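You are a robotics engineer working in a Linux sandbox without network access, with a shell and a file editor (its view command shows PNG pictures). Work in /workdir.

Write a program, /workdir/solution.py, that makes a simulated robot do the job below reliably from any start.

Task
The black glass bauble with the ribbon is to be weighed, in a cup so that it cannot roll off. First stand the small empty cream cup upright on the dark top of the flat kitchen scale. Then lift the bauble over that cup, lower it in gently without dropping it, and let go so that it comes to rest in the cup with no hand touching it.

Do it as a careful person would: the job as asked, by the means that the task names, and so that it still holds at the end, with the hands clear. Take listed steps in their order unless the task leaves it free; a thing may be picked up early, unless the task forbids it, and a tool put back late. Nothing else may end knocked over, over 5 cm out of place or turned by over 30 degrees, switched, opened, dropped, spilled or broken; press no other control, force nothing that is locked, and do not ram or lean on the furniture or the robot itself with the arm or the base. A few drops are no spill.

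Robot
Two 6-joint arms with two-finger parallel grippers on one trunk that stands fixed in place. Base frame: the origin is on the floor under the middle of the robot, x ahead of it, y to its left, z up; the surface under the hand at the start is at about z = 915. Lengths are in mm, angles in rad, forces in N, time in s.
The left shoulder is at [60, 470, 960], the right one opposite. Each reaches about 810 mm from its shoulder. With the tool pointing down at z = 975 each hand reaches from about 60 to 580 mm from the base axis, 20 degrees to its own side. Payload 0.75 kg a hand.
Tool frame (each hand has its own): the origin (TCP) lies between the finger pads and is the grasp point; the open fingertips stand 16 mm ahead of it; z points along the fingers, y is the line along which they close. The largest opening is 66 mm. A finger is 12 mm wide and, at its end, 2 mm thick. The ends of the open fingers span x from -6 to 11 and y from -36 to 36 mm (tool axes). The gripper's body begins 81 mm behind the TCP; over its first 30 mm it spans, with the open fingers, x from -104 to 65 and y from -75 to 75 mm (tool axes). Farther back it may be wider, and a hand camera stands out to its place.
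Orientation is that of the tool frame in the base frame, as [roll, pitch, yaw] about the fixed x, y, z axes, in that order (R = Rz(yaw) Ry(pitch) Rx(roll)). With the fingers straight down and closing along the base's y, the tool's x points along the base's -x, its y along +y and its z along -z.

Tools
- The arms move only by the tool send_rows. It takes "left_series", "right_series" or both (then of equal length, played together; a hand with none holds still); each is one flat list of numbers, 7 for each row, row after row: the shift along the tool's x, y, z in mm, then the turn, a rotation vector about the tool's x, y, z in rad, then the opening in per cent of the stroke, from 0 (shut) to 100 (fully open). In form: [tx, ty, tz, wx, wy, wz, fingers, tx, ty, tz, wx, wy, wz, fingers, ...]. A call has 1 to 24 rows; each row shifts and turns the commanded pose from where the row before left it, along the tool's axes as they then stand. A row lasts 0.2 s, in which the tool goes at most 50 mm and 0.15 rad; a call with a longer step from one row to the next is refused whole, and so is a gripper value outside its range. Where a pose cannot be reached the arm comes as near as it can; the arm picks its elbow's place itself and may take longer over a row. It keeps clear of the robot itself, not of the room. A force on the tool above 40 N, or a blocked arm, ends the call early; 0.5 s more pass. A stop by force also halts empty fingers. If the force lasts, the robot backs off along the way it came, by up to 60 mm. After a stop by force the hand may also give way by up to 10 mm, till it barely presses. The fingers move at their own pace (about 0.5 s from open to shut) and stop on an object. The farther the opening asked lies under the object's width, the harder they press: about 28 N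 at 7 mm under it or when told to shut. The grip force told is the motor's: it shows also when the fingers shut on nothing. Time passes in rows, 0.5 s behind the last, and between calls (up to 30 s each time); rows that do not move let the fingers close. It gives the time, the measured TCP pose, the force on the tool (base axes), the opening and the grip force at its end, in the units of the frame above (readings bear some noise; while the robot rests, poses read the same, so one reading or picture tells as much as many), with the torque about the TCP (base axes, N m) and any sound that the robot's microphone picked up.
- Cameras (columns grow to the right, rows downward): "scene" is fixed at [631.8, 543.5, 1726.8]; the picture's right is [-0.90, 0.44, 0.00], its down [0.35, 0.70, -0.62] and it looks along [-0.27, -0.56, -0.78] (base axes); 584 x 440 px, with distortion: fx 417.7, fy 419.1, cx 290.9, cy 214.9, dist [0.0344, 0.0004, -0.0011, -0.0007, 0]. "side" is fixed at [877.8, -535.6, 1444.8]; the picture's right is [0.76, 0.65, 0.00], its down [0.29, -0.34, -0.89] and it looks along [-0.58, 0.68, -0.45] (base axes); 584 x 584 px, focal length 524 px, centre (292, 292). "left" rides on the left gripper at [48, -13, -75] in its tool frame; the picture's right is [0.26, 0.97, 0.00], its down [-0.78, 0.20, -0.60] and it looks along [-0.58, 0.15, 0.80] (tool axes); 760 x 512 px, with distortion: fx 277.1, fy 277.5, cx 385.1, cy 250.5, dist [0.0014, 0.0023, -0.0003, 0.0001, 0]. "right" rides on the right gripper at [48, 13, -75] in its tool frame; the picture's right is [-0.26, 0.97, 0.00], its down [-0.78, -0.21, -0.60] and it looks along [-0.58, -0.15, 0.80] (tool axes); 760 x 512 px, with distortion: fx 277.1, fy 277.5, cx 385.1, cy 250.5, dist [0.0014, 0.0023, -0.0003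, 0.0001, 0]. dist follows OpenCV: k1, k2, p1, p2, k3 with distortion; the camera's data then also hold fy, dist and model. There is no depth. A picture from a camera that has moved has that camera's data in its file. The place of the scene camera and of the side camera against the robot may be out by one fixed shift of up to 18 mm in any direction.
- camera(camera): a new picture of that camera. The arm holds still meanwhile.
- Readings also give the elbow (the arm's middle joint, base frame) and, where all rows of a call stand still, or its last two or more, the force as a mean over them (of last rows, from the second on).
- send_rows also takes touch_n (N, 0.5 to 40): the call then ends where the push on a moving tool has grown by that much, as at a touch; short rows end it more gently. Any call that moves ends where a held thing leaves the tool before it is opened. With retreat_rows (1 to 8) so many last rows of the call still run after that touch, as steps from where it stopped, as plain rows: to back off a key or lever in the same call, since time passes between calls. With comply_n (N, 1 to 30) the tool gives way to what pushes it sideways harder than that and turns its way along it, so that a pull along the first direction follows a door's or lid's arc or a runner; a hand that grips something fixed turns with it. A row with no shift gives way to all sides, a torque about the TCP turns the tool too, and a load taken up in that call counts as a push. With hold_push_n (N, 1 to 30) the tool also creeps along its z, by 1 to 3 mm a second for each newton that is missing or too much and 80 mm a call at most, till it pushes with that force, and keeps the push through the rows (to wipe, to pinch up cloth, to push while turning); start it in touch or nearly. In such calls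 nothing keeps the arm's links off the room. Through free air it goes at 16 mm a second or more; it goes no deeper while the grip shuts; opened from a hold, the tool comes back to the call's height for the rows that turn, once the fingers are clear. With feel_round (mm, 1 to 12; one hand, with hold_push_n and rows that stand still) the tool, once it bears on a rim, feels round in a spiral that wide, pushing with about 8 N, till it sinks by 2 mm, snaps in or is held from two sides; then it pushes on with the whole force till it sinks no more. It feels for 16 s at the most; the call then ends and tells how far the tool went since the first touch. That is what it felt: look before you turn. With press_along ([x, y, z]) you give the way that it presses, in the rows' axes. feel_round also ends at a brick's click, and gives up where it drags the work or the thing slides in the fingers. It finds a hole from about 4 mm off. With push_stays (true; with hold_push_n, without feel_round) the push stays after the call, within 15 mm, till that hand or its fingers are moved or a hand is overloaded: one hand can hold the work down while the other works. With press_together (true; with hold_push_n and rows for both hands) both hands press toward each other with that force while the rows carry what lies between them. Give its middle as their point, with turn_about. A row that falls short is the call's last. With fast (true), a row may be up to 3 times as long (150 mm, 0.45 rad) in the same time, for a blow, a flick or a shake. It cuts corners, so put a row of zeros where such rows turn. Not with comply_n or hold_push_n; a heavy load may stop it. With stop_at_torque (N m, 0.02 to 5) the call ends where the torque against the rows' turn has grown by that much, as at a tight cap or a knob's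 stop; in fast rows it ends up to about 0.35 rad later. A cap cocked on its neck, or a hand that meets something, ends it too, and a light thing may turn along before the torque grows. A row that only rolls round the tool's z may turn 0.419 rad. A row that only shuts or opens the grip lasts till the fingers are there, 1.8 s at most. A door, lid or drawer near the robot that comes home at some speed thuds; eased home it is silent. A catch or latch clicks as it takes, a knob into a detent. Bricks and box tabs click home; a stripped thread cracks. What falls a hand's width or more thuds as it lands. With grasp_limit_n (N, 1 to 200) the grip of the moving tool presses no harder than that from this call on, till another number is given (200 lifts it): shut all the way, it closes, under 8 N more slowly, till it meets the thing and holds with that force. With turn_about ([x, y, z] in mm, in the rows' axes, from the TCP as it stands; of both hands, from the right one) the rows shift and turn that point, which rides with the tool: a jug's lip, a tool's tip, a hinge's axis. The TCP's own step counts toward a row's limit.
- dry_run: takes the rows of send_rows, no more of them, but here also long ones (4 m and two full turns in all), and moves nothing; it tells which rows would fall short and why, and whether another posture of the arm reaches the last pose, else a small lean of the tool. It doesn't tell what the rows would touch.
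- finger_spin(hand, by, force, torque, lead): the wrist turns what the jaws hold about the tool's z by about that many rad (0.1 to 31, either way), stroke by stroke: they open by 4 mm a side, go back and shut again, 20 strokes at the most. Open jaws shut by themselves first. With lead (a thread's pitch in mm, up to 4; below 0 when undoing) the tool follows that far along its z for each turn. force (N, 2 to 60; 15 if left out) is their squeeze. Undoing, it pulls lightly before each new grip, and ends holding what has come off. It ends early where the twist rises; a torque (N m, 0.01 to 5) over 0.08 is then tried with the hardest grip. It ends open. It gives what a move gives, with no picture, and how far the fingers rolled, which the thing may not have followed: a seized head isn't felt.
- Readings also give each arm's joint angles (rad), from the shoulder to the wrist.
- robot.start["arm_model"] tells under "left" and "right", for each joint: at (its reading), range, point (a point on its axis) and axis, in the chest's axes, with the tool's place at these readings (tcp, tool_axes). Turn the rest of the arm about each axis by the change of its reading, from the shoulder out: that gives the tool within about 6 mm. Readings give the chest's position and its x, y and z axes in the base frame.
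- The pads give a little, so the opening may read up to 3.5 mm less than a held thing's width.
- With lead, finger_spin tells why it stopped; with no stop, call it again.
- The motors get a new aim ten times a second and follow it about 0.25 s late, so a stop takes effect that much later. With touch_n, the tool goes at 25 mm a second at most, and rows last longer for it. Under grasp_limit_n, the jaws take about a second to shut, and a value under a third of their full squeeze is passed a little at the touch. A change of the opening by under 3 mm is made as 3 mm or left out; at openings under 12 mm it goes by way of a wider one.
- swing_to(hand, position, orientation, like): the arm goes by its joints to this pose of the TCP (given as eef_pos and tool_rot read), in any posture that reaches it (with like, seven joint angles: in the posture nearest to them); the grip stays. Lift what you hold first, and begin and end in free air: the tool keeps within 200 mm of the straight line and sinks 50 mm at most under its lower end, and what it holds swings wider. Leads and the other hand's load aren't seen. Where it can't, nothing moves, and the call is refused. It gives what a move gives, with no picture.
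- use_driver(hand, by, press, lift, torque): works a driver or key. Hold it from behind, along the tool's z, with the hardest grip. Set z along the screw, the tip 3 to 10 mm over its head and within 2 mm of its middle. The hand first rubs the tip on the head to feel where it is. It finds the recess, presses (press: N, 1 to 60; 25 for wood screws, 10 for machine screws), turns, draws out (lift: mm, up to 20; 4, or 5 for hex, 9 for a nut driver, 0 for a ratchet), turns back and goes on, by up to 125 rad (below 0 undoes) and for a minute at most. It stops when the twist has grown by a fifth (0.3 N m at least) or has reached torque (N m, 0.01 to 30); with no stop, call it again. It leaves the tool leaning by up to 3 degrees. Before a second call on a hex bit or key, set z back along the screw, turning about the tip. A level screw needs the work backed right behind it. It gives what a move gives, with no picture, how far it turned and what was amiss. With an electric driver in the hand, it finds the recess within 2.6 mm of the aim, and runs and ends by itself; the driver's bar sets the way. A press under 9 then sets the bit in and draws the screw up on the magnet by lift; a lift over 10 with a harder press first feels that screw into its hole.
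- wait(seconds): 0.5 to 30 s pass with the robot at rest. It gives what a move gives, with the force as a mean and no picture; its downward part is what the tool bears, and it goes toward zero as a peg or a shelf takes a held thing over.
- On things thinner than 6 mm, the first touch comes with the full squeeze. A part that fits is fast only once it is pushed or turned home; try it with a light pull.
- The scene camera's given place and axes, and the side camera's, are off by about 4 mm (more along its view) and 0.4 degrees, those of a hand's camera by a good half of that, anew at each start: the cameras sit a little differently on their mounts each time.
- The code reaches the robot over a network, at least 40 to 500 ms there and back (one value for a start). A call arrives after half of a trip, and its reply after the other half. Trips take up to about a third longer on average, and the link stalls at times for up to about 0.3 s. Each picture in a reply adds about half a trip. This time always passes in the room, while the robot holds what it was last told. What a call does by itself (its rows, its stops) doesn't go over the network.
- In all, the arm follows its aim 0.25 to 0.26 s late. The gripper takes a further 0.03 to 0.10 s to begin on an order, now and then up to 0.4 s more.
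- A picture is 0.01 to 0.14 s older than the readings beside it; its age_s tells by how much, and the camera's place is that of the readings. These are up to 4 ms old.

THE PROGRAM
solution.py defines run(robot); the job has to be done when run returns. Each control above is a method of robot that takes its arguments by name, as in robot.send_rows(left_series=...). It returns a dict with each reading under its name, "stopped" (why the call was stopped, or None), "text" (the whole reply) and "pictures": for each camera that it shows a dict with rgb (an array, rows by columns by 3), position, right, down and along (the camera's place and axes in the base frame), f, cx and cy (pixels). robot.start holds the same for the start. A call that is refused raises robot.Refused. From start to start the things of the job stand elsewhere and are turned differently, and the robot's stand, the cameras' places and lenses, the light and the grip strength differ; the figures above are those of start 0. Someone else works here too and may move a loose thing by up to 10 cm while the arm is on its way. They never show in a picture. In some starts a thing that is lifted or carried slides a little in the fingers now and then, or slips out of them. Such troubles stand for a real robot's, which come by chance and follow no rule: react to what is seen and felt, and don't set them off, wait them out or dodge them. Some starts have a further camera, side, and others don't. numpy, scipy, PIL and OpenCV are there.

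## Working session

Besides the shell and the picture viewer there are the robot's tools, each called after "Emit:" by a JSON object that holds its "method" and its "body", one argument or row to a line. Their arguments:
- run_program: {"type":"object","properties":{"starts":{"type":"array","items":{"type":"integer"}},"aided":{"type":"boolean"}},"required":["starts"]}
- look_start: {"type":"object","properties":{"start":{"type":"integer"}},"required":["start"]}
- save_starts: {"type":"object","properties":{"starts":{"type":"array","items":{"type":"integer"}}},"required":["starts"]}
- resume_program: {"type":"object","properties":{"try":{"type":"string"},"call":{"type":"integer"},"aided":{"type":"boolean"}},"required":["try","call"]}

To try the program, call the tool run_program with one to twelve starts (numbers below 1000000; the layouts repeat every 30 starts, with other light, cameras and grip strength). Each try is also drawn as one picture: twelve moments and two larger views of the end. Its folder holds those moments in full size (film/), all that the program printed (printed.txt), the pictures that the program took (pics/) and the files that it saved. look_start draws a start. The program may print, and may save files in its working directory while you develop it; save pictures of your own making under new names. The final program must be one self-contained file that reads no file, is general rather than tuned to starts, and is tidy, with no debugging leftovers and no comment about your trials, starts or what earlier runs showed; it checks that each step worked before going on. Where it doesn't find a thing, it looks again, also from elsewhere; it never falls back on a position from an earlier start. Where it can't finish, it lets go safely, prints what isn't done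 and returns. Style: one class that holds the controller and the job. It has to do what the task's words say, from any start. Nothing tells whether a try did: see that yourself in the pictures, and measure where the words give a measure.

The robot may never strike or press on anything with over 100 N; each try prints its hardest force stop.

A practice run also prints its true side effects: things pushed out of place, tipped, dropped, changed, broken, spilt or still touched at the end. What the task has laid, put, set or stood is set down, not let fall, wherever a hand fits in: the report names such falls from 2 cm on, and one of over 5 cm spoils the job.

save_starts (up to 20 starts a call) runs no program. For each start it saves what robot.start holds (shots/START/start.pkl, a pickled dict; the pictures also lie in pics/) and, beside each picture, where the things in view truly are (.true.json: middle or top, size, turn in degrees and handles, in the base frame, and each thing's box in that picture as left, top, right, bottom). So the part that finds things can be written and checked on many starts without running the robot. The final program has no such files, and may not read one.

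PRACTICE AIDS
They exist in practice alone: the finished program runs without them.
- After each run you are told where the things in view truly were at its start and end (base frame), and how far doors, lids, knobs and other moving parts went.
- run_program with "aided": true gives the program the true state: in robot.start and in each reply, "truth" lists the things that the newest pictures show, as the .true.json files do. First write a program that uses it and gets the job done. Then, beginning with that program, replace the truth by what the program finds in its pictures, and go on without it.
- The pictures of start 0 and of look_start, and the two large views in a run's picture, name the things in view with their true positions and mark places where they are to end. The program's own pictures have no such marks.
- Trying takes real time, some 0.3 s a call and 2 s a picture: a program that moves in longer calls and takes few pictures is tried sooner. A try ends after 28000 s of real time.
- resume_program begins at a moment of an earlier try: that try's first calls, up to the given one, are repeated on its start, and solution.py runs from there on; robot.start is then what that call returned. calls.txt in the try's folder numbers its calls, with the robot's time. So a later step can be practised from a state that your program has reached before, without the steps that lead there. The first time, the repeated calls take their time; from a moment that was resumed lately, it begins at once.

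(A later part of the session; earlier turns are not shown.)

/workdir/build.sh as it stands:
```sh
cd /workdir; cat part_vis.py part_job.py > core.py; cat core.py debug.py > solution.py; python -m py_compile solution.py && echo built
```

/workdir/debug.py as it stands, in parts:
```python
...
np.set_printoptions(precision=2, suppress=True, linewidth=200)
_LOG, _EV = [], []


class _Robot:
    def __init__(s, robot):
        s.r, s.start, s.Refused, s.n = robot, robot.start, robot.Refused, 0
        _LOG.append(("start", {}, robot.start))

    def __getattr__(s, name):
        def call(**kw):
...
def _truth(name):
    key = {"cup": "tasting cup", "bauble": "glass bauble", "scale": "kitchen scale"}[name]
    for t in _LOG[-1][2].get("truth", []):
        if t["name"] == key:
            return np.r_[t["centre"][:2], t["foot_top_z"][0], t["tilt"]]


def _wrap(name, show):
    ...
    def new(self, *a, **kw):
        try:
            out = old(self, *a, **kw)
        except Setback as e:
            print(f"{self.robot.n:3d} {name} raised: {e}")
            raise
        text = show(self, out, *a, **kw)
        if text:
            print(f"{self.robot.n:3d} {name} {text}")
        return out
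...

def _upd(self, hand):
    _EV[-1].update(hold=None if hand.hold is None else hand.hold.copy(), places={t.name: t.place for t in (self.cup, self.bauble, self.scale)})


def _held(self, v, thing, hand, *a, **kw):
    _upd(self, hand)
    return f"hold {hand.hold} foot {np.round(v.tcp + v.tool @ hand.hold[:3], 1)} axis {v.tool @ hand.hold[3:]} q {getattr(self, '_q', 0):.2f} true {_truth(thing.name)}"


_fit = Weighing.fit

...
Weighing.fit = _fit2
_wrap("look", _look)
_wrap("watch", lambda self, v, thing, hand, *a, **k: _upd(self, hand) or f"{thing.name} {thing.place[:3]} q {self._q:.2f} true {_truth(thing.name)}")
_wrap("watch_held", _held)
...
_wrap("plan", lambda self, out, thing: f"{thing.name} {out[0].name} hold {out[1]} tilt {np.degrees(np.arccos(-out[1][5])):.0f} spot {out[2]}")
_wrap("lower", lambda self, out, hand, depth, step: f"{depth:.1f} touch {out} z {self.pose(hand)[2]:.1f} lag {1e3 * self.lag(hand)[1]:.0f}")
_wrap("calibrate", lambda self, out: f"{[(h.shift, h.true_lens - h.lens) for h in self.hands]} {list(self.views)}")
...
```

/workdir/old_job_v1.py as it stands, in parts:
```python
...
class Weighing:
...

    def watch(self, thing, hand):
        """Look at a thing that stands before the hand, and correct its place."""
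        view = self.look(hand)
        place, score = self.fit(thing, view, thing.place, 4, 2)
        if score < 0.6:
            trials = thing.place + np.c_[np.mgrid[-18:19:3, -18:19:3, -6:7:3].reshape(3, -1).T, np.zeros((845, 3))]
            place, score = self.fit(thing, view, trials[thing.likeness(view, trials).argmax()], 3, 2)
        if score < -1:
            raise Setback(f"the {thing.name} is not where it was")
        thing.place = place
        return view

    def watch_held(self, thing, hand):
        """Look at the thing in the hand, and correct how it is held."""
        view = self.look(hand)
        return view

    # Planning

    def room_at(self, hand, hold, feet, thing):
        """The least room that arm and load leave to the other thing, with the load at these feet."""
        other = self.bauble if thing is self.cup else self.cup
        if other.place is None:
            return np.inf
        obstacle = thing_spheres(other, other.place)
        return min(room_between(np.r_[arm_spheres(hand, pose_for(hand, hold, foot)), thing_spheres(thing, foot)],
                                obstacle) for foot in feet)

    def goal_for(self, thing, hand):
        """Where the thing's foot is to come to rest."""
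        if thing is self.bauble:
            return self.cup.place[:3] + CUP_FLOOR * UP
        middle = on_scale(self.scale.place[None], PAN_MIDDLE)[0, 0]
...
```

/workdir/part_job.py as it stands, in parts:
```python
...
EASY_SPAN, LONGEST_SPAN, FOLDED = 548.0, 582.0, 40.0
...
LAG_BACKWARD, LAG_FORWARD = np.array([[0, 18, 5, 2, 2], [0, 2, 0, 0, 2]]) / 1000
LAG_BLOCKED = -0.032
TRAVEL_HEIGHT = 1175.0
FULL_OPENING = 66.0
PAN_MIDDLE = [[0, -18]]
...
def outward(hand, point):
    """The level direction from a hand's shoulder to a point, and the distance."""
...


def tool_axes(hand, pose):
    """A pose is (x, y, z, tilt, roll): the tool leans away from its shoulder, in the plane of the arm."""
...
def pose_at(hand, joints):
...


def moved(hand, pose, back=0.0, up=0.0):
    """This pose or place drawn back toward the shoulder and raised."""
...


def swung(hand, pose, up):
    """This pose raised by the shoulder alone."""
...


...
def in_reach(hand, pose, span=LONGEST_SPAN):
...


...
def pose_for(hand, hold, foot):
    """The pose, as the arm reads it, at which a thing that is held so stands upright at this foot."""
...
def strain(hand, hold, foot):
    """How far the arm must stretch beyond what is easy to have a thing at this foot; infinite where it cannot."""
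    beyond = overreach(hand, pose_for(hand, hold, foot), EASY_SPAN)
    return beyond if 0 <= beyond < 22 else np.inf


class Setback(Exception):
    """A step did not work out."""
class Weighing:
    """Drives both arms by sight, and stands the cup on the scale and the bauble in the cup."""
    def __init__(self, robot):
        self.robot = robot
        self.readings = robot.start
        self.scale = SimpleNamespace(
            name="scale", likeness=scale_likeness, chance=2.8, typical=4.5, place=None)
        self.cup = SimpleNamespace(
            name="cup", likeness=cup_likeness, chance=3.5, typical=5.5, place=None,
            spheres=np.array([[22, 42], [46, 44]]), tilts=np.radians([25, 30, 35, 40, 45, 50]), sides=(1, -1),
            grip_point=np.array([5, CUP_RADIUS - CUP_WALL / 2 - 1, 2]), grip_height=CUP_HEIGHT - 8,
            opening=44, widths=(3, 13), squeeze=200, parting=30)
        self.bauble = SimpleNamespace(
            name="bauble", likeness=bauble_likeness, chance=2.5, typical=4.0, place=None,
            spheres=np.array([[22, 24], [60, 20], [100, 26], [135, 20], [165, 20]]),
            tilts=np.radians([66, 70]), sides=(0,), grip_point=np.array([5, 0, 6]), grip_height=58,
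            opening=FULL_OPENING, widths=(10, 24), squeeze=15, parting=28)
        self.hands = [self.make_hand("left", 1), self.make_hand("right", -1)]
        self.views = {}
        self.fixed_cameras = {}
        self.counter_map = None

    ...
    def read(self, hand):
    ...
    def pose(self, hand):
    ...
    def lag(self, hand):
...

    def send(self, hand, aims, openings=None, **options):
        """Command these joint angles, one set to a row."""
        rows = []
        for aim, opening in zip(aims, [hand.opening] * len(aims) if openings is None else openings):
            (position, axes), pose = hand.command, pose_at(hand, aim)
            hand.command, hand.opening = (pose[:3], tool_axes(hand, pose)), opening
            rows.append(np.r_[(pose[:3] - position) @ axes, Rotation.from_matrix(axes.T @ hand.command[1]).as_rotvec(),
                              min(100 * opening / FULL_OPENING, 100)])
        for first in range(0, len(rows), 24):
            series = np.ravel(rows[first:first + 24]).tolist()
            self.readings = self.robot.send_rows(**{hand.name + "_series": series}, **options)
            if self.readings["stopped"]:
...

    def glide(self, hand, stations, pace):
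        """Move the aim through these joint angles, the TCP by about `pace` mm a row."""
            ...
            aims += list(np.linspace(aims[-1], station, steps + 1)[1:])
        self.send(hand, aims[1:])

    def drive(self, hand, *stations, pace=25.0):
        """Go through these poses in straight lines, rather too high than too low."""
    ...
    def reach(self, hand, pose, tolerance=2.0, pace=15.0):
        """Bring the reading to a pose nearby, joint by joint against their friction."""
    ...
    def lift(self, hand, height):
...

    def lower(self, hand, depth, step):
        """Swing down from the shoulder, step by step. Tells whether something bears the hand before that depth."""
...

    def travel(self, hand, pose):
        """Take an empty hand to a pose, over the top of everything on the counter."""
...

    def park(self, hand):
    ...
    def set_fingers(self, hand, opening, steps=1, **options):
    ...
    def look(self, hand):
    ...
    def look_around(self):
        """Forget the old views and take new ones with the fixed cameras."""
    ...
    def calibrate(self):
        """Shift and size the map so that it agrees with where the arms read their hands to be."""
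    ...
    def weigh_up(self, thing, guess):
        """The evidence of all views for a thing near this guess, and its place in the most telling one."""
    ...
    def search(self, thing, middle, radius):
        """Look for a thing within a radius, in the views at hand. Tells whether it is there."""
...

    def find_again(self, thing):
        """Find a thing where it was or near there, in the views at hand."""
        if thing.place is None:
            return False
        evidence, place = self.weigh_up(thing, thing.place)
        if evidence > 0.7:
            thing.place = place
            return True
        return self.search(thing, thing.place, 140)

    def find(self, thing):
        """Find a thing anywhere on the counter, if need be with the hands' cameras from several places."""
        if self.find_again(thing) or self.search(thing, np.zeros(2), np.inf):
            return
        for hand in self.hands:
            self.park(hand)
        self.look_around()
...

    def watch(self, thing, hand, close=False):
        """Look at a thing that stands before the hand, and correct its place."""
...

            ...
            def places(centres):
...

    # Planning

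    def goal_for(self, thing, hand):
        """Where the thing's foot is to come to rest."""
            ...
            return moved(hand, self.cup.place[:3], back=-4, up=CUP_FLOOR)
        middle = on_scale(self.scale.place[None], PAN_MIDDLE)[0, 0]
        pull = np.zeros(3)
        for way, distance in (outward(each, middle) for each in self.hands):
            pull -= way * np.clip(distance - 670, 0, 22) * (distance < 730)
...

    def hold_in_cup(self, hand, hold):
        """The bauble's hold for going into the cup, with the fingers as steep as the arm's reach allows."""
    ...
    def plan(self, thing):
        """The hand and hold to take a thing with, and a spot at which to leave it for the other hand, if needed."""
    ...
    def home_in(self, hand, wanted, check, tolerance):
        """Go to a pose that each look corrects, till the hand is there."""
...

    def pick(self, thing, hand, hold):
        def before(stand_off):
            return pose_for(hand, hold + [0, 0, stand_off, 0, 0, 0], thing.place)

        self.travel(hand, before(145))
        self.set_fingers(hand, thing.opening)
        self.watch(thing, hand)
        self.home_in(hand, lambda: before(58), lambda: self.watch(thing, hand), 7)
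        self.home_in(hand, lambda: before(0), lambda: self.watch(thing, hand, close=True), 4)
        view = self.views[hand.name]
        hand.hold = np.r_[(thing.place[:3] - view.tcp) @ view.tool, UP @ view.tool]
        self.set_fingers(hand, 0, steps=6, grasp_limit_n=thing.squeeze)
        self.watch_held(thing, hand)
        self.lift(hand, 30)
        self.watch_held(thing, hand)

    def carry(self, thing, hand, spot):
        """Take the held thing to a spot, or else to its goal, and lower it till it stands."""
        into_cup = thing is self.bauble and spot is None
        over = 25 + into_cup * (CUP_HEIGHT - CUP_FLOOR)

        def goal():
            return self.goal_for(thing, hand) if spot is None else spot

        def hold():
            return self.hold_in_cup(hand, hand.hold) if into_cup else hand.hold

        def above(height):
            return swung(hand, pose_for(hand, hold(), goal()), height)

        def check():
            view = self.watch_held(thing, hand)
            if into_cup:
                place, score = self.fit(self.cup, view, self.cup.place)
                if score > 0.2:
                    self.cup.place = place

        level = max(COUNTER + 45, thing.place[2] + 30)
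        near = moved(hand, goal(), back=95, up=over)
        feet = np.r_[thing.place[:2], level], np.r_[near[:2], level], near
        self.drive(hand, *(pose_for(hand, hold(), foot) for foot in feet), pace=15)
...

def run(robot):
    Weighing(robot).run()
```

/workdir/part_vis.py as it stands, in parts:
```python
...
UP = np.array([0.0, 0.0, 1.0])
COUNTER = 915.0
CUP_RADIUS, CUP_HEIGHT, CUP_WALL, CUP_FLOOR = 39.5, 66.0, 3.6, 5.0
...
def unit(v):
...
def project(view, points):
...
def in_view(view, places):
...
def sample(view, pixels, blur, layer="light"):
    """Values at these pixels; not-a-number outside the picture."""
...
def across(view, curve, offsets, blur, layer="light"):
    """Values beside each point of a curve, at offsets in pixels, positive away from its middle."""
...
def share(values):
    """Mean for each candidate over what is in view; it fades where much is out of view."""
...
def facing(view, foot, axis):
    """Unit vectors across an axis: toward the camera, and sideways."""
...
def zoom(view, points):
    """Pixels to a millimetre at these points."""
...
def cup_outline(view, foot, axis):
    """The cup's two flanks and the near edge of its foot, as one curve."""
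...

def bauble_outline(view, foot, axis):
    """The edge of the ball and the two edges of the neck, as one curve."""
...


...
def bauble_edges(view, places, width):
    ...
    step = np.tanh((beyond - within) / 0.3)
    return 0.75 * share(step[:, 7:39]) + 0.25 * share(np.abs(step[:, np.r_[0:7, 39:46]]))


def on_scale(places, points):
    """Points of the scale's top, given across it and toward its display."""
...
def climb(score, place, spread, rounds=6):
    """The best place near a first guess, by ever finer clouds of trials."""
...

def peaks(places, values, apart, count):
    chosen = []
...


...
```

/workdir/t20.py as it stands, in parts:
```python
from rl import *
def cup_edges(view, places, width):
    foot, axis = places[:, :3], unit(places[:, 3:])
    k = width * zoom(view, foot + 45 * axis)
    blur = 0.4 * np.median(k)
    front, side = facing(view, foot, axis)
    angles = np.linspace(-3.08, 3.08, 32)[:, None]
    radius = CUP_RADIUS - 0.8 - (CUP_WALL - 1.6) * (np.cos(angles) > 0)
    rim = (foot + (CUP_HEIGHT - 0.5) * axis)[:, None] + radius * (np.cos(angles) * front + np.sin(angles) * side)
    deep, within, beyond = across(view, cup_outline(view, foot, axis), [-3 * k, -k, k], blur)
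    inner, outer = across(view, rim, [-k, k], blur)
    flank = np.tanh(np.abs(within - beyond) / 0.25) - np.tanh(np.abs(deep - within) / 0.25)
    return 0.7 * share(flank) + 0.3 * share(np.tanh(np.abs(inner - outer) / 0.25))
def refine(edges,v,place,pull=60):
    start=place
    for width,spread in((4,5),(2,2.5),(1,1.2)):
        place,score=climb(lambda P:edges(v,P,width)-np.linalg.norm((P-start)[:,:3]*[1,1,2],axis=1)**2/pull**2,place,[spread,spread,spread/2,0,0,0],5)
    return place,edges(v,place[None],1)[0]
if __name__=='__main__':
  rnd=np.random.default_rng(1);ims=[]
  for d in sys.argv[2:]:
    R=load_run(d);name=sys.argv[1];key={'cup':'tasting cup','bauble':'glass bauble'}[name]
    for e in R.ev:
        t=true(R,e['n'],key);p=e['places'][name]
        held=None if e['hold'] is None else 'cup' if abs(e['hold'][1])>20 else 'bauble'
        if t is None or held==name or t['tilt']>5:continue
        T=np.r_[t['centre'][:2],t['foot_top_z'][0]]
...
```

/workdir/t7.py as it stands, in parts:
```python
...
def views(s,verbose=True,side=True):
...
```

```bash
cd /workdir && python - <<'E'
s=open('part_vis.py').read()
s=s.replace('''    return 0.75 * share(step[:, 7:39]) + 0.25 * share(np.abs(step[:, np.r_[0:7, 39:46]]))
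''','''    return 0.7 * share(step[:, np.r_[7:19, 27:39]]) + 0.3 * share(np.abs(step[:, np.r_[0:7, 39:46]]))
''')
s=s.replace('''def bauble_outline(view''','''def cup_edges(view, places, width):
    """How well the outline lies on edges, at a tolerance in millimetres: for views from close by."""
    foot, axis = places[:, :3], unit(places[:, 3:])
    front, side = facing(view, foot, axis)
    k = width * zoom(view, foot + 45 * axis)
    blur = 0.4 * np.median(k)
    angles = np.linspace(-3.08, 3.08, 32)[:, None]
    radius = CUP_RADIUS - 0.8 - (CUP_WALL - 1.6) * (np.cos(angles) > 0)
    rim = (foot + CUP_HEIGHT * axis)[:, None] + radius * (np.cos(angles) * front + np.sin(angles) * side)
    inner, outer = across(view, rim, [-k, k], blur)
    deep, within, beyond = across(view, cup_outline(view, foot, axis), [-3 * k, -k, k], blur)
    flank = np.tanh(np.abs(within - beyond) / 0.25) - np.tanh(np.abs(deep - within) / 0.25)
    return 0.7 * share(flank) + 0.3 * share(np.tanh(np.abs(inner - outer) / 0.25))


def mouth_contrast(view, place):
    """The sharpest change of brightness across the cup's mouth: slight while the cup is empty."""
    front, side = (way[0, 0] for way in facing(view, place[None, :3], UP))
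    ahead, aside = np.mgrid[-12:13:4, -26:27:2][..., None]
    mouth = place[:3] + CUP_HEIGHT * UP
    light = sample(view, project(view, mouth + ahead * front + aside * side), zoom(view, mouth))
    return np.median(np.nan_to_num(np.abs(light[:, 3:] - light[:, :-3])).max(1))


def bauble_outline(view''')
s=s.replace('''def peaks(places''','''def refine(edges, view, start, leeway):
    """The place near a start whose outline lies best on edges, and how well. A shift by `leeway` costs all merit."""
    def merit(places):
        return edges(view, places, width) - np.linalg.norm(places - start, axis=1) / leeway

    place = start
    for width, spread in ((4, 5), (2, 2.5), (1, 1.2)):
        place, _ = climb(merit, place, [spread, spread, spread / 2, 0, 0, 0], 5)
    return place, edges(view, place[None], 1)[0]


def peaks(places''')
open('part_vis.py','w').write(s)

s=open('part_job.py').read()
def rep(a,b):
    global s
    assert s.count(a)==1,(s.count(a),a)
    s=s.replace(a,b)
def rep_between(a,b,new):
    global s
    s=s[:s.index(a)]+new+s[s.index(b):]
rep("LAG_BLOCKED = -0.032","LAG_BLOCKED = -0.055")
rep("return beyond if 0 <= beyond < 22 else np.inf","return beyond + 5 * max(beyond - 15, 0) if 0 <= beyond < LONGEST_SPAN - EASY_SPAN else np.inf")
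rep('''name="cup", likeness=cup_likeness, chance=3.5, typical=5.5, place=None,''','''name="cup", likeness=cup_likeness, chance=3.5, typical=5.5, edges=cup_edges, sharp=0.35, place=None,''')
rep('''name="bauble", likeness=bauble_likeness, chance=2.5, typical=4.0, place=None,''','''name="bauble", likeness=bauble_likeness, chance=2.5, typical=4.0, edges=bauble_edges, sharp=0.5, place=None,''')
rep_between("    def send(self","    def glide(self",'''    def send(self, hand, aims, openings, **options):
        """Command these joint angles and openings, one to a row."""
        for first in range(0, len(aims), 24):
            rows, command = [], hand.command
            for aim, opening in list(zip(aims, openings))[first:first + 24]:
                (position, axes), pose = command, pose_at(hand, aim)
                command = pose[:3], tool_axes(hand, pose)
                rows += [*(pose[:3] - position) @ axes, *Rotation.from_matrix(axes.T @ command[1]).as_rotvec(),
                         np.clip(100 * opening / FULL_OPENING, 0, 100)]
            self.readings = self.robot.send_rows(**{hand.name + "_series": list(map(float, rows))}, **options)
            hand.command, hand.opening = command, opening
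            if self.readings["stopped"]:
                hand.command = self.read(hand)
                raise Setback(f"the {hand.name} arm was stopped: {self.readings['stopped']}")

''')
rep("self.send(hand, aims[1:])","self.send(hand, aims[1:], [hand.opening] * len(aims))")
rep_between("    def lower(self","    def travel(self",'''    def lower(self, hand, depth):
        """Swing down from the shoulder till something bears the hand, as is due at this depth. Tells how late it came."""
        due, radius = self.pose(hand)[2] - depth, outward(hand, self.pose(hand))[1]
        free = LAG_BLOCKED + 7 / radius
        while (height := self.pose(hand)[2]) > due - 30 and self.lag(hand)[1] > free - 7 / radius:
            step, slack = np.clip(height - due - 8, 4, 15), max(self.lag(hand)[1] - LAG_FORWARD[1], 0)
            self.glide(hand, [self.aim(hand) + [0, slack + step / radius, 0, 0, 0]], 5)
            if height - self.pose(hand)[2] > 0.7 * step:
                free = self.lag(hand)[1]
        self.glide(hand, [self.aim(hand) + [0, min(self.lag(hand)[1] - free, 0), 0, 0, 0]], 5)
        return due - height

''')
rep_between("    def find_again(self","    def find(self",'''    def find_again(self, thing):
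        """Find a thing where it was or near there, in the views at hand. Views from afar only tell of a clear move."""
        if thing.place is None:
            return False
        evidence, place = self.weigh_up(thing, thing.place)
        if evidence > 0.6:
            if self.close_views(thing) or np.linalg.norm(place - thing.place) > 8:
                thing.place = place
            return True
        return self.search(thing, thing.place, 140)

    def close_views(self, thing):
        return [view for view in self.views.values()
                if in_view(view, thing.place) and np.linalg.norm(view.pos - thing.place[:3]) < 330]

''')
rep_between("    def watch(self","    # Planning",'''    def watch(self, thing, hand):
        """Look at a thing that stands close before the hand, and correct its place."""
        place, score = refine(thing.edges, self.look(hand), thing.place, 150)
        if score < thing.sharp or abs(place[2] - thing.place[2]) > 10:
            raise Setback(f"the {thing.name} is not where it was")
        thing.place = place

    def holds(self, thing, hand):
        return hand.opening == 0 and thing.widths[0] < self.width(hand) < thing.widths[1]

    def watch_held(self, thing, hand):
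        """Check that the hand has the thing, and follow it if it has slid in the fingers."""
        view = self.look(hand)
        if not self.holds(thing, hand):
            raise Setback(f"the {thing.name} is not in the hand")
        held = np.r_[view.tcp + view.tool @ hand.hold[:3], view.tool @ hand.hold[3:]]
        place, score = refine(thing.edges, view, held, 60)
        if score > max(thing.sharp, thing.edges(view, held[None], 1)[0] + 0.15):
            hand.hold[:3] = (place[:3] - view.tcp) @ view.tool

    def cup_is_on_scale(self):
        return np.linalg.norm((self.cup.place[:3] - self.pan_middle())[:2]) < 33

    def cup_is_filled(self):
        """Whether a view from close by shows the cup upright in its place, with the bauble in its mouth."""
        for view in self.close_views(self.cup):
            place, score = refine(cup_edges, view, self.cup.place, 100)
            if score > self.cup.sharp and mouth_contrast(view, place) > 0.24:
                return True
        return False

''')
rep('''    def goal_for(self, thing, hand):''','''    def pan_middle(self):
        return on_scale(self.scale.place[None], PAN_MIDDLE)[0, 0]

    def goal_for(self, thing, hand):''')
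rep('''        middle = on_scale(self.scale.place[None], PAN_MIDDLE)[0, 0]
        pull = np.zeros(3)
''','''        middle, pull = self.pan_middle(), np.zeros(3)
''')
rep_between("    def pick(self","def run(robot)",'''    def pick(self, thing, hand, hold):
        def before(stand_off):
            return pose_for(hand, hold + [0, 0, stand_off, 0, 0, 0], thing.place)

        self.travel(hand, before(145))
        self.set_fingers(hand, thing.opening)
        self.views = {hand.name: self.look(hand)}
        if not self.find_again(thing):
            self.watch(thing, hand)
        if np.linalg.norm((self.pose(hand) - in_reach(hand, before(145)))[:2]) > 45:
            raise Setback(f"the {thing.name} has been moved")
        for stand_off, tolerance in ((58, 7), (0, 4)):
            self.home_in(hand, lambda: before(stand_off), lambda: self.watch(thing, hand), tolerance)
        view = self.views[hand.name]
        hand.hold = np.r_[(thing.place[:3] - view.tcp) @ view.tool, UP @ view.tool]
        self.set_fingers(hand, 0, steps=6, grasp_limit_n=thing.squeeze)
        self.watch_held(thing, hand)
        self.lift(hand, 30)

    def carry(self, thing, hand, spot):
        """Take the held thing to a spot, or else to its goal, and lower it till it stands."""
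        into_cup = thing is self.bauble and spot is None
        over = 25 + into_cup * (CUP_HEIGHT - CUP_FLOOR)

        def goal():
            return self.goal_for(thing, hand) if spot is None else spot

        def hold():
            return self.hold_in_cup(hand, hand.hold) if into_cup else hand.hold

        def above(height):
            return swung(hand, pose_for(hand, hold(), goal()), height)

        def check():
            found = True
            if spot is None:
                self.look_around()
                found = self.find_again(self.cup if into_cup else self.scale)
            if into_cup and not self.cup_is_on_scale():
                raise Setback("the cup has left the scale")
            self.watch_held(thing, hand)
            return found

        self.watch_held(thing, hand)
        view = self.views[hand.name]
        start, near = view.tcp + view.tool @ hand.hold[:3], moved(hand, goal(), back=95, up=over)
        passes_cup = into_cup and np.linalg.norm(np.linspace(start, near)[:, :2] - goal()[:2], axis=1).min() < 80
        level = max(COUNTER + 45, start[2], near[2] * passes_cup)
        feet = np.r_[start[:2], level], np.r_[near[:2], level], near
        self.drive(hand, *(pose_for(hand, hold(), foot) for foot in feet), pace=15)
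        if not check():
            raise Setback(f"the place for the {thing.name} is not to be seen")
        self.home_in(hand, lambda: above(over), check, 5)
        if not -15 < self.lower(hand, self.pose(hand)[2] - above(0)[2]) < 15:
            self.reach(hand, above(over))
            raise Setback(f"the {thing.name} did not come to stand at the right height")
        thing.place = np.r_[goal(), UP]

    def let_go(self, thing, hand):
        """Open the fingers a little, draw them back the way they point, and open them wide."""
        self.set_fingers(hand, max(thing.parting, hand.opening), steps=6)
        self.lift(hand, 5)
        hand.hold, pose = None, self.pose(hand)
        back = np.r_[-tool_axes(hand, pose)[:, 2], 0, 0]
        self.drive(hand, pose + 70 * back, pose + 145 * back - [0, 0, 0, max(pose[3] - 0.65, 0), 0], pace=12)
        self.set_fingers(hand, FULL_OPENING)

    def move(self, thing):
        """Bring a thing to its goal, or to a spot on the way. If that fails twice, put it back."""
        hand, hold, spot = self.plan(thing)
        for other in self.hands:
            if other is not hand:
                self.park(other)
        try:
            self.pick(thing, hand, hold)
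            for destination in (spot, spot, thing.place[:3]):
                try:
                    return self.carry(thing, hand, destination)
                except Setback as setback:
                    print(f"Setback: {setback}.")
                    if not self.holds(thing, hand):
                        return
            self.lower(hand, self.pose(hand)[2] - pose_for(hand, hand.hold, thing.place)[2])
        finally:
            self.let_go(thing, hand)
            self.look_around()
            self.look(hand)

    def next_thing(self):
        """The thing that is to be moved next, or None once the job is done."""
        if self.cup.place is not None and self.cup_is_on_scale() and self.cup_is_filled():
            return None
        if self.cup.place is None or not (self.find_again(self.cup) and self.cup_is_on_scale()):
            self.find(self.scale)
            self.find(self.cup)
        if not self.cup_is_on_scale():
            self.find_again(self.bauble) or self.search(self.bauble, np.zeros(2), np.inf)
            return self.cup
        self.find(self.bauble)
        return self.bauble

    def run(self):
        self.calibrate()
        left_to_do = "the cup is not on the scale, and the bauble is not in the cup"
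        for _ in range(10):
            try:
                thing = self.next_thing()
                if thing is None:
                    left_to_do = None
                    break
                if thing is self.bauble:
                    left_to_do = "the bauble is not in the cup"
                self.move(thing)
            except (Setback, self.robot.Refused) as setback:
                print(f"Setback: {setback}.")
        for hand in self.hands:
            try:
                self.park(hand)
            except (Setback, self.robot.Refused) as setback:
                print(f"The {hand.name} arm is not parked: {setback}.")
        print(f"Not done: {left_to_do}." if left_to_do else "Done: the bauble rests in the cup on the scale.")


''')
open('part_job.py','w').write(s)

d=open('debug.py').read()
d=d.replace('''f"hold {hand.hold} foot {np.round(v.tcp + v.tool @ hand.hold[:3], 1)} axis {v.tool @ hand.hold[3:]} q {getattr(self, '_q', 0):.2f}''','''f"hold {hand.hold} foot {np.round(v.tcp + v.tool @ hand.hold[:3], 1)} axis {v.tool @ hand.hold[3:]} {_Q[0]}''')
d=d.replace("    _upd(self, hand)\n    return f\"hold","    _upd(self, hand)\n    v = self.views[hand.name]\n    return f\"hold")
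d=d.replace("q {self._q:.2f} true","{_Q[0]} true")
a=d.index("_fit = Weighing.fit");b=d.index('_wrap("look"')
d=d[:a]+'''_fit, _refine, _mouth, _Q = Weighing.fit, refine, mouth_contrast, [""]


def refine(edges, view, start, leeway):
    out = _refine(edges, view, start, leeway)
    _Q[0] = f"q {edges(view, start[None], 1)[0]:.2f}->{out[1]:.2f} by {np.round((out[0] - start)[:3], 1)}"
    return out


def mouth_contrast(view, place):
    out = _mouth(view, place)
    print(f"    mouth {out:.2f} {_Q[0]}")
    return out


'''+d[b:]
d=d.replace('''lambda self, out, hand, depth, step: f"{depth:.1f} touch {out} z''','''lambda self, out, hand, depth: f"{depth:.1f} late {out:.1f} cup {_truth('cup')} bauble {_truth('bauble')} z''')
d=d.replace('''            print(f"{self.robot.n:3d} {name} raised: {e}")''','''            print(f"{self.robot.n:3d} {name} raised: {e} {_Q[0]} true cup {_truth('cup')} bauble {_truth('bauble')}")''')
d=d.replace('''    for t in _LOG[-1][2].get("truth", []):''','''    for t in next(l[2] for l in _LOG[::-1] if l[2].get("pictures")).get("truth", []):''')
# keep the tool's reply short: the details go to a file
d=d.replace('''_LOG, _EV = [], []
''','''_LOG, _EV = [], []
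_print, _file = print, open("trace.txt", "w")


def print(*a):
    _print(*a, file=_file, flush=True)
    if str(a[0]).startswith(("Setback", "Done", "Not done", "Traceback", "real", "The ", "   !!")):
        _print(*a)
''')
open('debug.py','w').write(d)
E
sh build.sh
```

```text
built
```

Emit:
{"method": "run_program", "body": {
  "starts": [30,31,32,34,35,36,37,38,39,40],
  "aided": true
}}

```text
start 30: the program ran to its end; ended at 220 s after 158 calls; force stops 0; side effects: none; picture: runs/009_start30/film.png
truly, at the start (base frame, mm): tasting cup middle [421.0, -199.0, 948.0], turned 167.0 degrees; kitchen scale pan top [550.0, 83.0, 933.0], turned 180.0 degrees; glass bauble middle [625.0, 314.0, 1005.0], turned 80.0 degrees; kitchen scale tare button middle [495.0, 187.0, 934.0], slid to -0.0 (shut 0.0, open 2.0); kitchen scale middle [550.0, 101.0, 924.0], turned 180.0 degrees
truly, at the end (base frame, mm): tasting cup middle [554.0, 74.0, 966.0], turned -158.0 degrees; kitchen scale pan top [550.0, 83.0, 933.0], turned 180.0 degrees; glass bauble middle [583.0, 51.0, 1020.0], turned 69.0 degrees; film lid middle [576.0, -400.0, 973.0], its own corners [[550.0, -364.0, 972.0], [550.0, -436.0, 972.0], [610.0, -436.0, 972.0], [610.0, -364.0, 972.0]], 100% lying open; rice cup middle [580.0, -400.0, 944.0], turned -90.0 degrees; cereal bowl middle [610.0, -590.0, 949.0], turned 180.0 degrees; sponge middle [630.0, 490.0, 931.0]; kitchen scale tare button middle [495.0, 187.0, 934.0], slid to -0.0 (shut 0.0, open 2.0)
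truly, parts that move: kitchen scale tare button slides from 0 (shut) to 2 (open) mm: -0 at the start, -0 to -0 on the way, -0 at the end; linen drawer slides from 0 (shut) to 410 (open) mm: 0 at the start, 0 to 0 on the way, 0 at the end
Done: the bauble rests in the cup on the scale.
real 391 clock 220.5 calls 158

start 31: the program ran to its end; ended at 172 s after 107 calls; force stops 0; side effects: none; picture: runs/009_start31/film.png
truly, at the start (base frame, mm): tasting cup middle [419.0, -316.0, 948.0], turned -134.0 degrees; kitchen scale pan top [550.0, -149.0, 933.0], turned 180.0 degrees; glass bauble middle [367.0, 44.0, 1005.0], turned 17.0 degrees; kitchen scale middle [550.0, -131.0, 924.0], turned 180.0 degrees; kitchen scale tare button middle [495.0, -45.0, 934.0], slid to -0.0 (shut 0.0, open 2.0); film lid middle [576.0, -500.0, 973.0], its own corners [[550.0, -464.0, 972.0], [550.0, -536.0, 972.0], [610.0, -536.0, 972.0], [610.0, -464.0, 972.0]], 100% lying open; sponge middle [630.0, 390.0, 931.0]; rice cup middle [580.0, -500.0, 944.0], turned -90.0 degrees
truly, at the end (base frame, mm): tasting cup middle [553.0, -144.0, 966.0], turned -128.0 degrees; kitchen scale pan top [550.0, -149.0, 933.0], turned 180.0 degrees; glass bauble middle [588.0, -133.0, 1019.0], turned -16.0 degrees; film lid middle [576.0, -500.0, 973.0], its own corners [[550.0, -464.0, 972.0], [550.0, -536.0, 972.0], [610.0, -536.0, 972.0], [610.0, -464.0, 972.0]], 100% lying open; rice cup middle [580.0, -500.0, 944.0], turned -90.0 degrees; sponge middle [630.0, 390.0, 931.0]; cereal bowl middle [610.0, -690.0, 949.0], turned 180.0 degrees
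truly, parts that move: kitchen scale tare button slides from 0 (shut) to 2 (open) mm: -0 at the start, -0 to -0 on the way, -0 at the end; dial turns from 0 (shut) to 355 (open) degrees: 0 at the start, 0 to 0 on the way, 0 at the end
Done: the bauble rests in the cup on the scale.
real 283 clock 171.4 calls 107

start 32: the program ran to its end; ended at 361 s after 120 calls; force stops 0; side effects: none; picture: runs/009_start32/film.png
truly, at the start (base frame, mm): tasting cup middle [464.0, -268.0, 948.0], turned 158.0 degrees; kitchen scale pan top [510.0, -68.0, 933.0], turned 180.0 degrees; glass bauble middle [432.0, 262.0, 1005.0], turned 38.0 degrees; kitchen scale middle [510.0, -50.0, 924.0], turned 180.0 degrees; kitchen scale tare button middle [455.0, 36.0, 934.0], slid to -0.0 (shut 0.0, open 2.0)
truly, at the end (base frame, mm): tasting cup middle [503.0, -46.0, 966.0], turned 175.0 degrees; kitchen scale pan top [510.0, -68.0, 933.0], turned 180.0 degrees; glass bauble middle [432.0, 262.0, 1005.0], turned 38.0 degrees; kitchen scale tare button middle [455.0, 36.0, 934.0], slid to -0.0 (shut 0.0, open 2.0); kitchen scale middle [510.0, -50.0, 924.0], turned 180.0 degrees; film lid middle [676.0, -500.0, 973.0], its own corners [[650.0, -464.0, 972.0], [650.0, -536.0, 972.0], [710.0, -536.0, 972.0], [710.0, -464.0, 972.0]], 100% lying open; rice cup middle [680.0, -500.0, 944.0], turned -90.0 degrees
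truly, parts that move: kitchen scale tare button slides from 0 (shut) to 2 (open) mm: -0 at the start, -0 to -0 on the way, -0 at the end; linen drawer slides from 0 (shut) to 410 (open) mm: 0 at the start, 0 to 0 on the way, 0 at the end
Setback: the bauble is not where it was.
Setback: something is in the way of the left hand.
Setback: something is in the way of the left hand.
Setback: something is in the way of the left hand.
Setback: something is in the way of the left hand.
Setback: something is in the way of the left hand.
Setback: something is in the way of the left hand.
Setback: row 13 steps farther than a row can; nothing moved.
Setback: row 12 steps farther than a row can; nothing moved.
The left arm is not parked: row 12 steps farther than a row can; nothing moved.
Not done: the bauble is not in the cup.
real 574 clock 360.9 calls 117

start 34: the program ran to its end; ended at 132 s after 94 calls; force stops 0; side effects: none; picture: runs/009_start34/film.png
truly, at the start (base frame, mm): tasting cup middle [391.0, -3.0, 948.0], turned 160.0 degrees; kitchen scale pan top [550.0, 124.0, 933.0], turned 180.0 degrees; glass bauble middle [364.0, 334.0, 1005.0], turned -173.0 degrees; film lid middle [576.0, -500.0, 973.0], its own corners [[550.0, -464.0, 972.0], [550.0, -536.0, 972.0], [610.0, -536.0, 972.0], [610.0, -464.0, 972.0]], 100% lying open; kitchen scale tare button middle [495.0, 228.0, 934.0], slid to -0.0 (shut 0.0, open 2.0); rice cup middle [580.0, -500.0, 944.0], turned -90.0 degrees; kitchen scale middle [550.0, 142.0, 924.0], turned 180.0 degrees; cereal bowl middle [610.0, -690.0, 949.0], turned -180.0 degrees; sponge middle [630.0, 390.0, 931.0]
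truly, at the end (base frame, mm): tasting cup middle [556.0, 121.0, 966.0], turned 176.0 degrees; kitchen scale pan top [550.0, 124.0, 933.0], turned 180.0 degrees; glass bauble middle [585.0, 99.0, 1018.0], turned 174.0 degrees; film lid middle [576.0, -500.0, 973.0], its own corners [[550.0, -464.0, 972.0], [550.0, -536.0, 972.0], [610.0, -536.0, 972.0], [610.0, -464.0, 972.0]], 100% lying open; rice cup middle [580.0, -500.0, 944.0], turned -90.0 degrees; kitchen scale tare button middle [495.0, 228.0, 934.0], slid to -0.0 (shut 0.0, open 2.0); sponge middle [630.0, 390.0, 931.0]; cereal bowl middle [610.0, -690.0, 949.0], turned -180.0 degrees
truly, parts that move: kitchen scale tare button slides from 0 (shut) to 2 (open) mm: -0 at the start, -0 to -0 on the way, -0 at the end; linen drawer slides from 0 (shut) to 410 (open) mm: 0 at the start, 0 to 0 on the way, 0 at the end
Done: the bauble rests in the cup on the scale.
real 244 clock 131.8 calls 94

start 35: the program ran to its end; ended at 141 s after 91 calls; force stops 0; side effects: none; picture: runs/009_start35/film.png
truly, at the start (base frame, mm): tasting cup middle [506.0, -302.0, 948.0], turned 49.0 degrees; kitchen scale pan top [469.0, -118.0, 933.0], turned 180.0 degrees; glass bauble middle [450.0, 100.0, 1005.0], turned 105.0 degrees; kitchen scale middle [469.0, -100.0, 924.0], turned 180.0 degrees; kitchen scale tare button middle [414.0, -14.0, 934.0], slid to -0.0 (shut 0.0, open 2.0); sponge middle [630.0, 340.0, 931.0]; film lid middle [576.0, -550.0, 973.0], its own corners [[550.0, -514.0, 972.0], [550.0, -586.0, 972.0], [610.0, -586.0, 972.0], [610.0, -514.0, 972.0]], 100% lying open; rice cup middle [580.0, -550.0, 944.0], turned -90.0 degrees
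truly, at the end (base frame, mm): tasting cup middle [457.0, -96.0, 966.0], turned 70.0 degrees; kitchen scale pan top [469.0, -118.0, 933.0], turned 180.0 degrees; glass bauble middle [438.0, -65.0, 1023.0], turned 110.0 degrees; film lid middle [576.0, -550.0, 973.0], its own corners [[550.0, -514.0, 972.0], [550.0, -586.0, 972.0], [610.0, -586.0, 972.0], [610.0, -514.0, 972.0]], 100% lying open; rice cup middle [580.0, -550.0, 944.0], turned -90.0 degrees; sponge middle [630.0, 340.0, 931.0]
truly, parts that move: kitchen scale tare button slides from 0 (shut) to 2 (open) mm: -0 at the start, -0 to -0 on the way, -0 at the end; dial turns from 0 (shut) to 355 (open) degrees: 0 at the start, 0 to 0 on the way, 0 at the end; linen drawer slides from 0 (shut) to 410 (open) mm: 0 at the start, 0 to 0 on the way, 0 at the end
Done: the bauble rests in the cup on the scale.
real 253 clock 140.5 calls 91

start 36: the program ran to its end; ended at 192 s after 121 calls; force stops 0; side effects: none; picture: runs/009_start36/film.png
truly, at the start (base frame, mm): tasting cup middle [405.0, -111.0, 948.0], turned -61.0 degrees; kitchen scale pan top [600.0, 92.0, 933.0], turned 180.0 degrees; glass bauble middle [600.0, 267.0, 1005.0], turned -102.0 degrees; kitchen scale tare button middle [545.0, 196.0, 934.0], slid to -0.0 (shut 0.0, open 2.0); kitchen scale middle [600.0, 110.0, 924.0], turned 180.0 degrees
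truly, at the end (base frame, mm): tasting cup middle [601.0, 86.0, 966.0], turned -39.0 degrees; kitchen scale pan top [600.0, 92.0, 933.0], turned -180.0 degrees; glass bauble middle [632.0, 68.0, 1022.0], turned -121.0 degrees; film lid middle [626.0, -450.0, 973.0], its own corners [[600.0, -414.0, 972.0], [600.0, -486.0, 972.0], [660.0, -486.0, 972.0], [660.0, -414.0, 972.0]], 100% lying open; rice cup middle [630.0, -450.0, 944.0], turned -90.0 degrees; kitchen scale tare button middle [545.0, 196.0, 934.0], slid to -0.0 (shut 0.0, open 2.0)
truly, parts that move: kitchen scale tare button slides from 0 (shut) to 2 (open) mm: -0 at the start, -0 to -0 on the way, -0 at the end; linen drawer slides from 0 (shut) to 410 (open) mm: 0 at the start, 0 to 0 on the way, 0 at the end
Setback: the bauble is not where it was.
Done: the bauble rests in the cup on the scale.
real 319 clock 191.7 calls 121

start 37: the program ran to its end; ended at 154 s after 103 calls; force stops 0; side effects: none; picture: runs/009_start37/film.png
truly, at the start (base frame, mm): tasting cup middle [452.0, -371.0, 948.0], turned -157.0 degrees; kitchen scale pan top [488.0, -68.0, 933.0], turned 180.0 degrees; glass bauble middle [300.0, 181.0, 1005.0], turned 143.0 degrees; film lid middle [576.0, -500.0, 973.0], its own corners [[550.0, -464.0, 972.0], [550.0, -536.0, 972.0], [610.0, -536.0, 972.0], [610.0, -464.0, 972.0]], 100% lying open; kitchen scale middle [488.0, -50.0, 924.0], turned 180.0 degrees; sponge middle [630.0, 390.0, 931.0]; rice cup middle [580.0, -500.0, 944.0], turned -90.0 degrees; kitchen scale tare button middle [433.0, 36.0, 934.0], slid to -0.0 (shut 0.0, open 2.0)
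truly, at the end (base frame, mm): tasting cup middle [482.0, -53.0, 966.0], turned -126.0 degrees; kitchen scale pan top [488.0, -68.0, 933.0], turned 180.0 degrees; glass bauble middle [506.0, -81.0, 1019.0], turned 149.0 degrees; film lid middle [576.0, -500.0, 973.0], its own corners [[550.0, -464.0, 972.0], [550.0, -536.0, 972.0], [610.0, -536.0, 972.0], [610.0, -464.0, 972.0]], 100% lying open; rice cup middle [580.0, -500.0, 944.0], turned -90.0 degrees; cereal bowl middle [610.0, -690.0, 949.0], turned 180.0 degrees
truly, parts that move: kitchen scale tare button slides from 0 (shut) to 2 (open) mm: -0 at the start, -0 to -0 on the way, -0 at the end; dial turns from 0 (shut) to 355 (open) degrees: 0 at the start, 0 to 0 on the way, 0 at the end; linen drawer slides from 0 (shut) to 410 (open) mm: 0 at the start, 0 to 0 on the way, 0 at the end
Done: the bauble rests in the cup on the scale.
real 267 clock 154.4 calls 103

start 38: the program ran to its end; ended at 144 s after 100 calls; force stops 0; side effects: none; picture: runs/009_start38/film.png
truly, at the start (base frame, mm): tasting cup middle [377.0, 13.0, 948.0], turned -176.0 degrees; kitchen scale pan top [550.0, 200.0, 933.0], turned 180.0 degrees; glass bauble middle [410.0, 385.0, 1005.0], turned -53.0 degrees; kitchen scale tare button middle [495.0, 304.0, 934.0], slid to -0.0 (shut 0.0, open 2.0); kitchen scale middle [550.0, 218.0, 924.0], turned 180.0 degrees; cereal bowl middle [610.0, -390.0, 949.0], turned -180.0 degrees; cereal bowl middle [610.0, -580.0, 949.0], turned -180.0 degrees; film lid middle [576.0, -200.0, 973.0], its own corners [[550.0, -164.0, 972.0], [550.0, -236.0, 972.0], [610.0, -236.0, 972.0], [610.0, -164.0, 972.0]], 100% lying open; rice cup middle [580.0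, -200.0, 944.0], turned -90.0 degrees
truly, at the end (base frame, mm): tasting cup middle [557.0, 200.0, 966.0], turned -154.0 degrees; kitchen scale pan top [550.0, 200.0, 933.0], turned -180.0 degrees; glass bauble middle [591.0, 186.0, 1020.0], turned -65.0 degrees; kitchen scale tare button middle [495.0, 304.0, 934.0], slid to -0.0 (shut 0.0, open 2.0); cereal bowl middle [610.0, -390.0, 949.0], turned -180.0 degrees; cereal bowl middle [610.0, -580.0, 949.0], turned -180.0 degrees; film lid middle [576.0, -200.0, 973.0], its own corners [[550.0, -164.0, 972.0], [550.0, -236.0, 972.0], [610.0, -236.0, 972.0], [610.0, -164.0, 972.0]], 100% lying open; kitchen scale middle [550.0, 218.0, 924.0], turned -180.0 degrees; rice cup middle [580.0, -200.0, 944.0], turned -90.0 degrees
truly, parts that move: kitchen scale tare button slides from 0 (shut) to 2 (open) mm: -0 at the start, -0 to -0 on the way, -0 at the end; cutlery drawer slides from 0 (shut) to 410 (open) mm: 0 at the start, 0 to 0 on the way, 0 at the end; dial turns from 0 (shut) to 355 (open) degrees: 0 at the start, 0 to 0 on the way, 0 at the end
Done: the bauble rests in the cup on the scale.
real 261 clock 144.1 calls 100

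start 39: the program ran to its end; ended at 168 s after 102 calls; force stops 0; side effects: none; picture: runs/009_start39/film.png
truly, at the start (base frame, mm): tasting cup middle [494.0, -234.0, 948.0], turned -96.0 degrees; kitchen scale pan top [408.0, -68.0, 933.0], turned 180.0 degrees; glass bauble middle [445.0, 201.0, 1005.0], turned -123.0 degrees; kitchen scale tare button middle [353.0, 36.0, 934.0], slid to -0.0 (shut 0.0, open 2.0); kitchen scale middle [408.0, -50.0, 924.0], turned 180.0 degrees
truly, at the end (base frame, mm): tasting cup middle [410.0, -67.0, 966.0], turned -64.0 degrees; kitchen scale pan top [408.0, -68.0, 933.0], turned -180.0 degrees; glass bauble middle [428.0, -100.0, 1018.0], turned -142.0 degrees; film lid middle [576.0, -500.0, 973.0], its own corners [[550.0, -464.0, 972.0], [550.0, -536.0, 972.0], [610.0, -536.0, 972.0], [610.0, -464.0, 972.0]], 100% lying open; rice cup middle [580.0, -500.0, 944.0], turned -90.0 degrees; sponge middle [630.0, 390.0, 931.0]; cereal bowl middle [610.0, -690.0, 949.0], turned -180.0 degrees
truly, parts that move: kitchen scale tare button slides from 0 (shut) to 2 (open) mm: -0 at the start, -0 to -0 on the way, -0 at the end; linen drawer slides from 0 (shut) to 410 (open) mm: 0 at the start, 0 to 0 on the way, 0 at the end; dial turns from 0 (shut) to 355 (open) degrees: 0 at the start, 0 to 0 on the way, 0 at the end
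Setback: the cup is not where it was.
Done: the bauble rests in the cup on the scale.
real 278 clock 167.9 calls 102

start 40: the program ran to its end; ended at 245 s after 141 calls; force stops 0; side effects: none; picture: runs/009_start40/film.png
truly, at the start (base frame, mm): tasting cup middle [585.0, -244.0, 948.0], turned -83.0 degrees; kitchen scale pan top [600.0, 10.0, 933.0], turned 180.0 degrees; glass bauble middle [538.0, 250.0, 1005.0], turned -176.0 degrees; kitchen scale tare button middle [545.0, 114.0, 934.0], slid to -0.0 (shut 0.0, open 2.0); kitchen scale middle [600.0, 28.0, 924.0], turned 180.0 degrees; film lid middle [626.0, -550.0, 973.0], its own corners [[600.0, -514.0, 972.0], [600.0, -586.0, 972.0], [660.0, -586.0, 972.0], [660.0, -514.0, 972.0]], 100% lying open
truly, at the end (base frame, mm): tasting cup middle [587.0, 21.0, 966.0], turned -42.0 degrees; kitchen scale pan top [600.0, 10.0, 933.0], turned 180.0 degrees; glass bauble middle [588.0, 17.0, 1027.0], turned -178.0 degrees; film lid middle [626.0, -550.0, 973.0], its own corners [[600.0, -514.0, 972.0], [600.0, -586.0, 972.0], [660.0, -586.0, 972.0], [660.0, -514.0, 972.0]], 100% lying open; rice cup middle [630.0, -550.0, 944.0], turned -90.0 degrees
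truly, parts that move: kitchen scale tare button slides from 0 (shut) to 2 (open) mm: -0 at the start, -0 to -0 on the way, -0 at the end; linen drawer slides from 0 (shut) to 410 (open) mm: 0 at the start, 0 to 0 on the way, 0 at the end; dial turns from 0 (shut) to 355 (open) degrees: 0 at the start, 0 to 0 on the way, 0 at the end
Done: the bauble rests in the cup on the scale.
real 394 clock 245.0 calls 141
```

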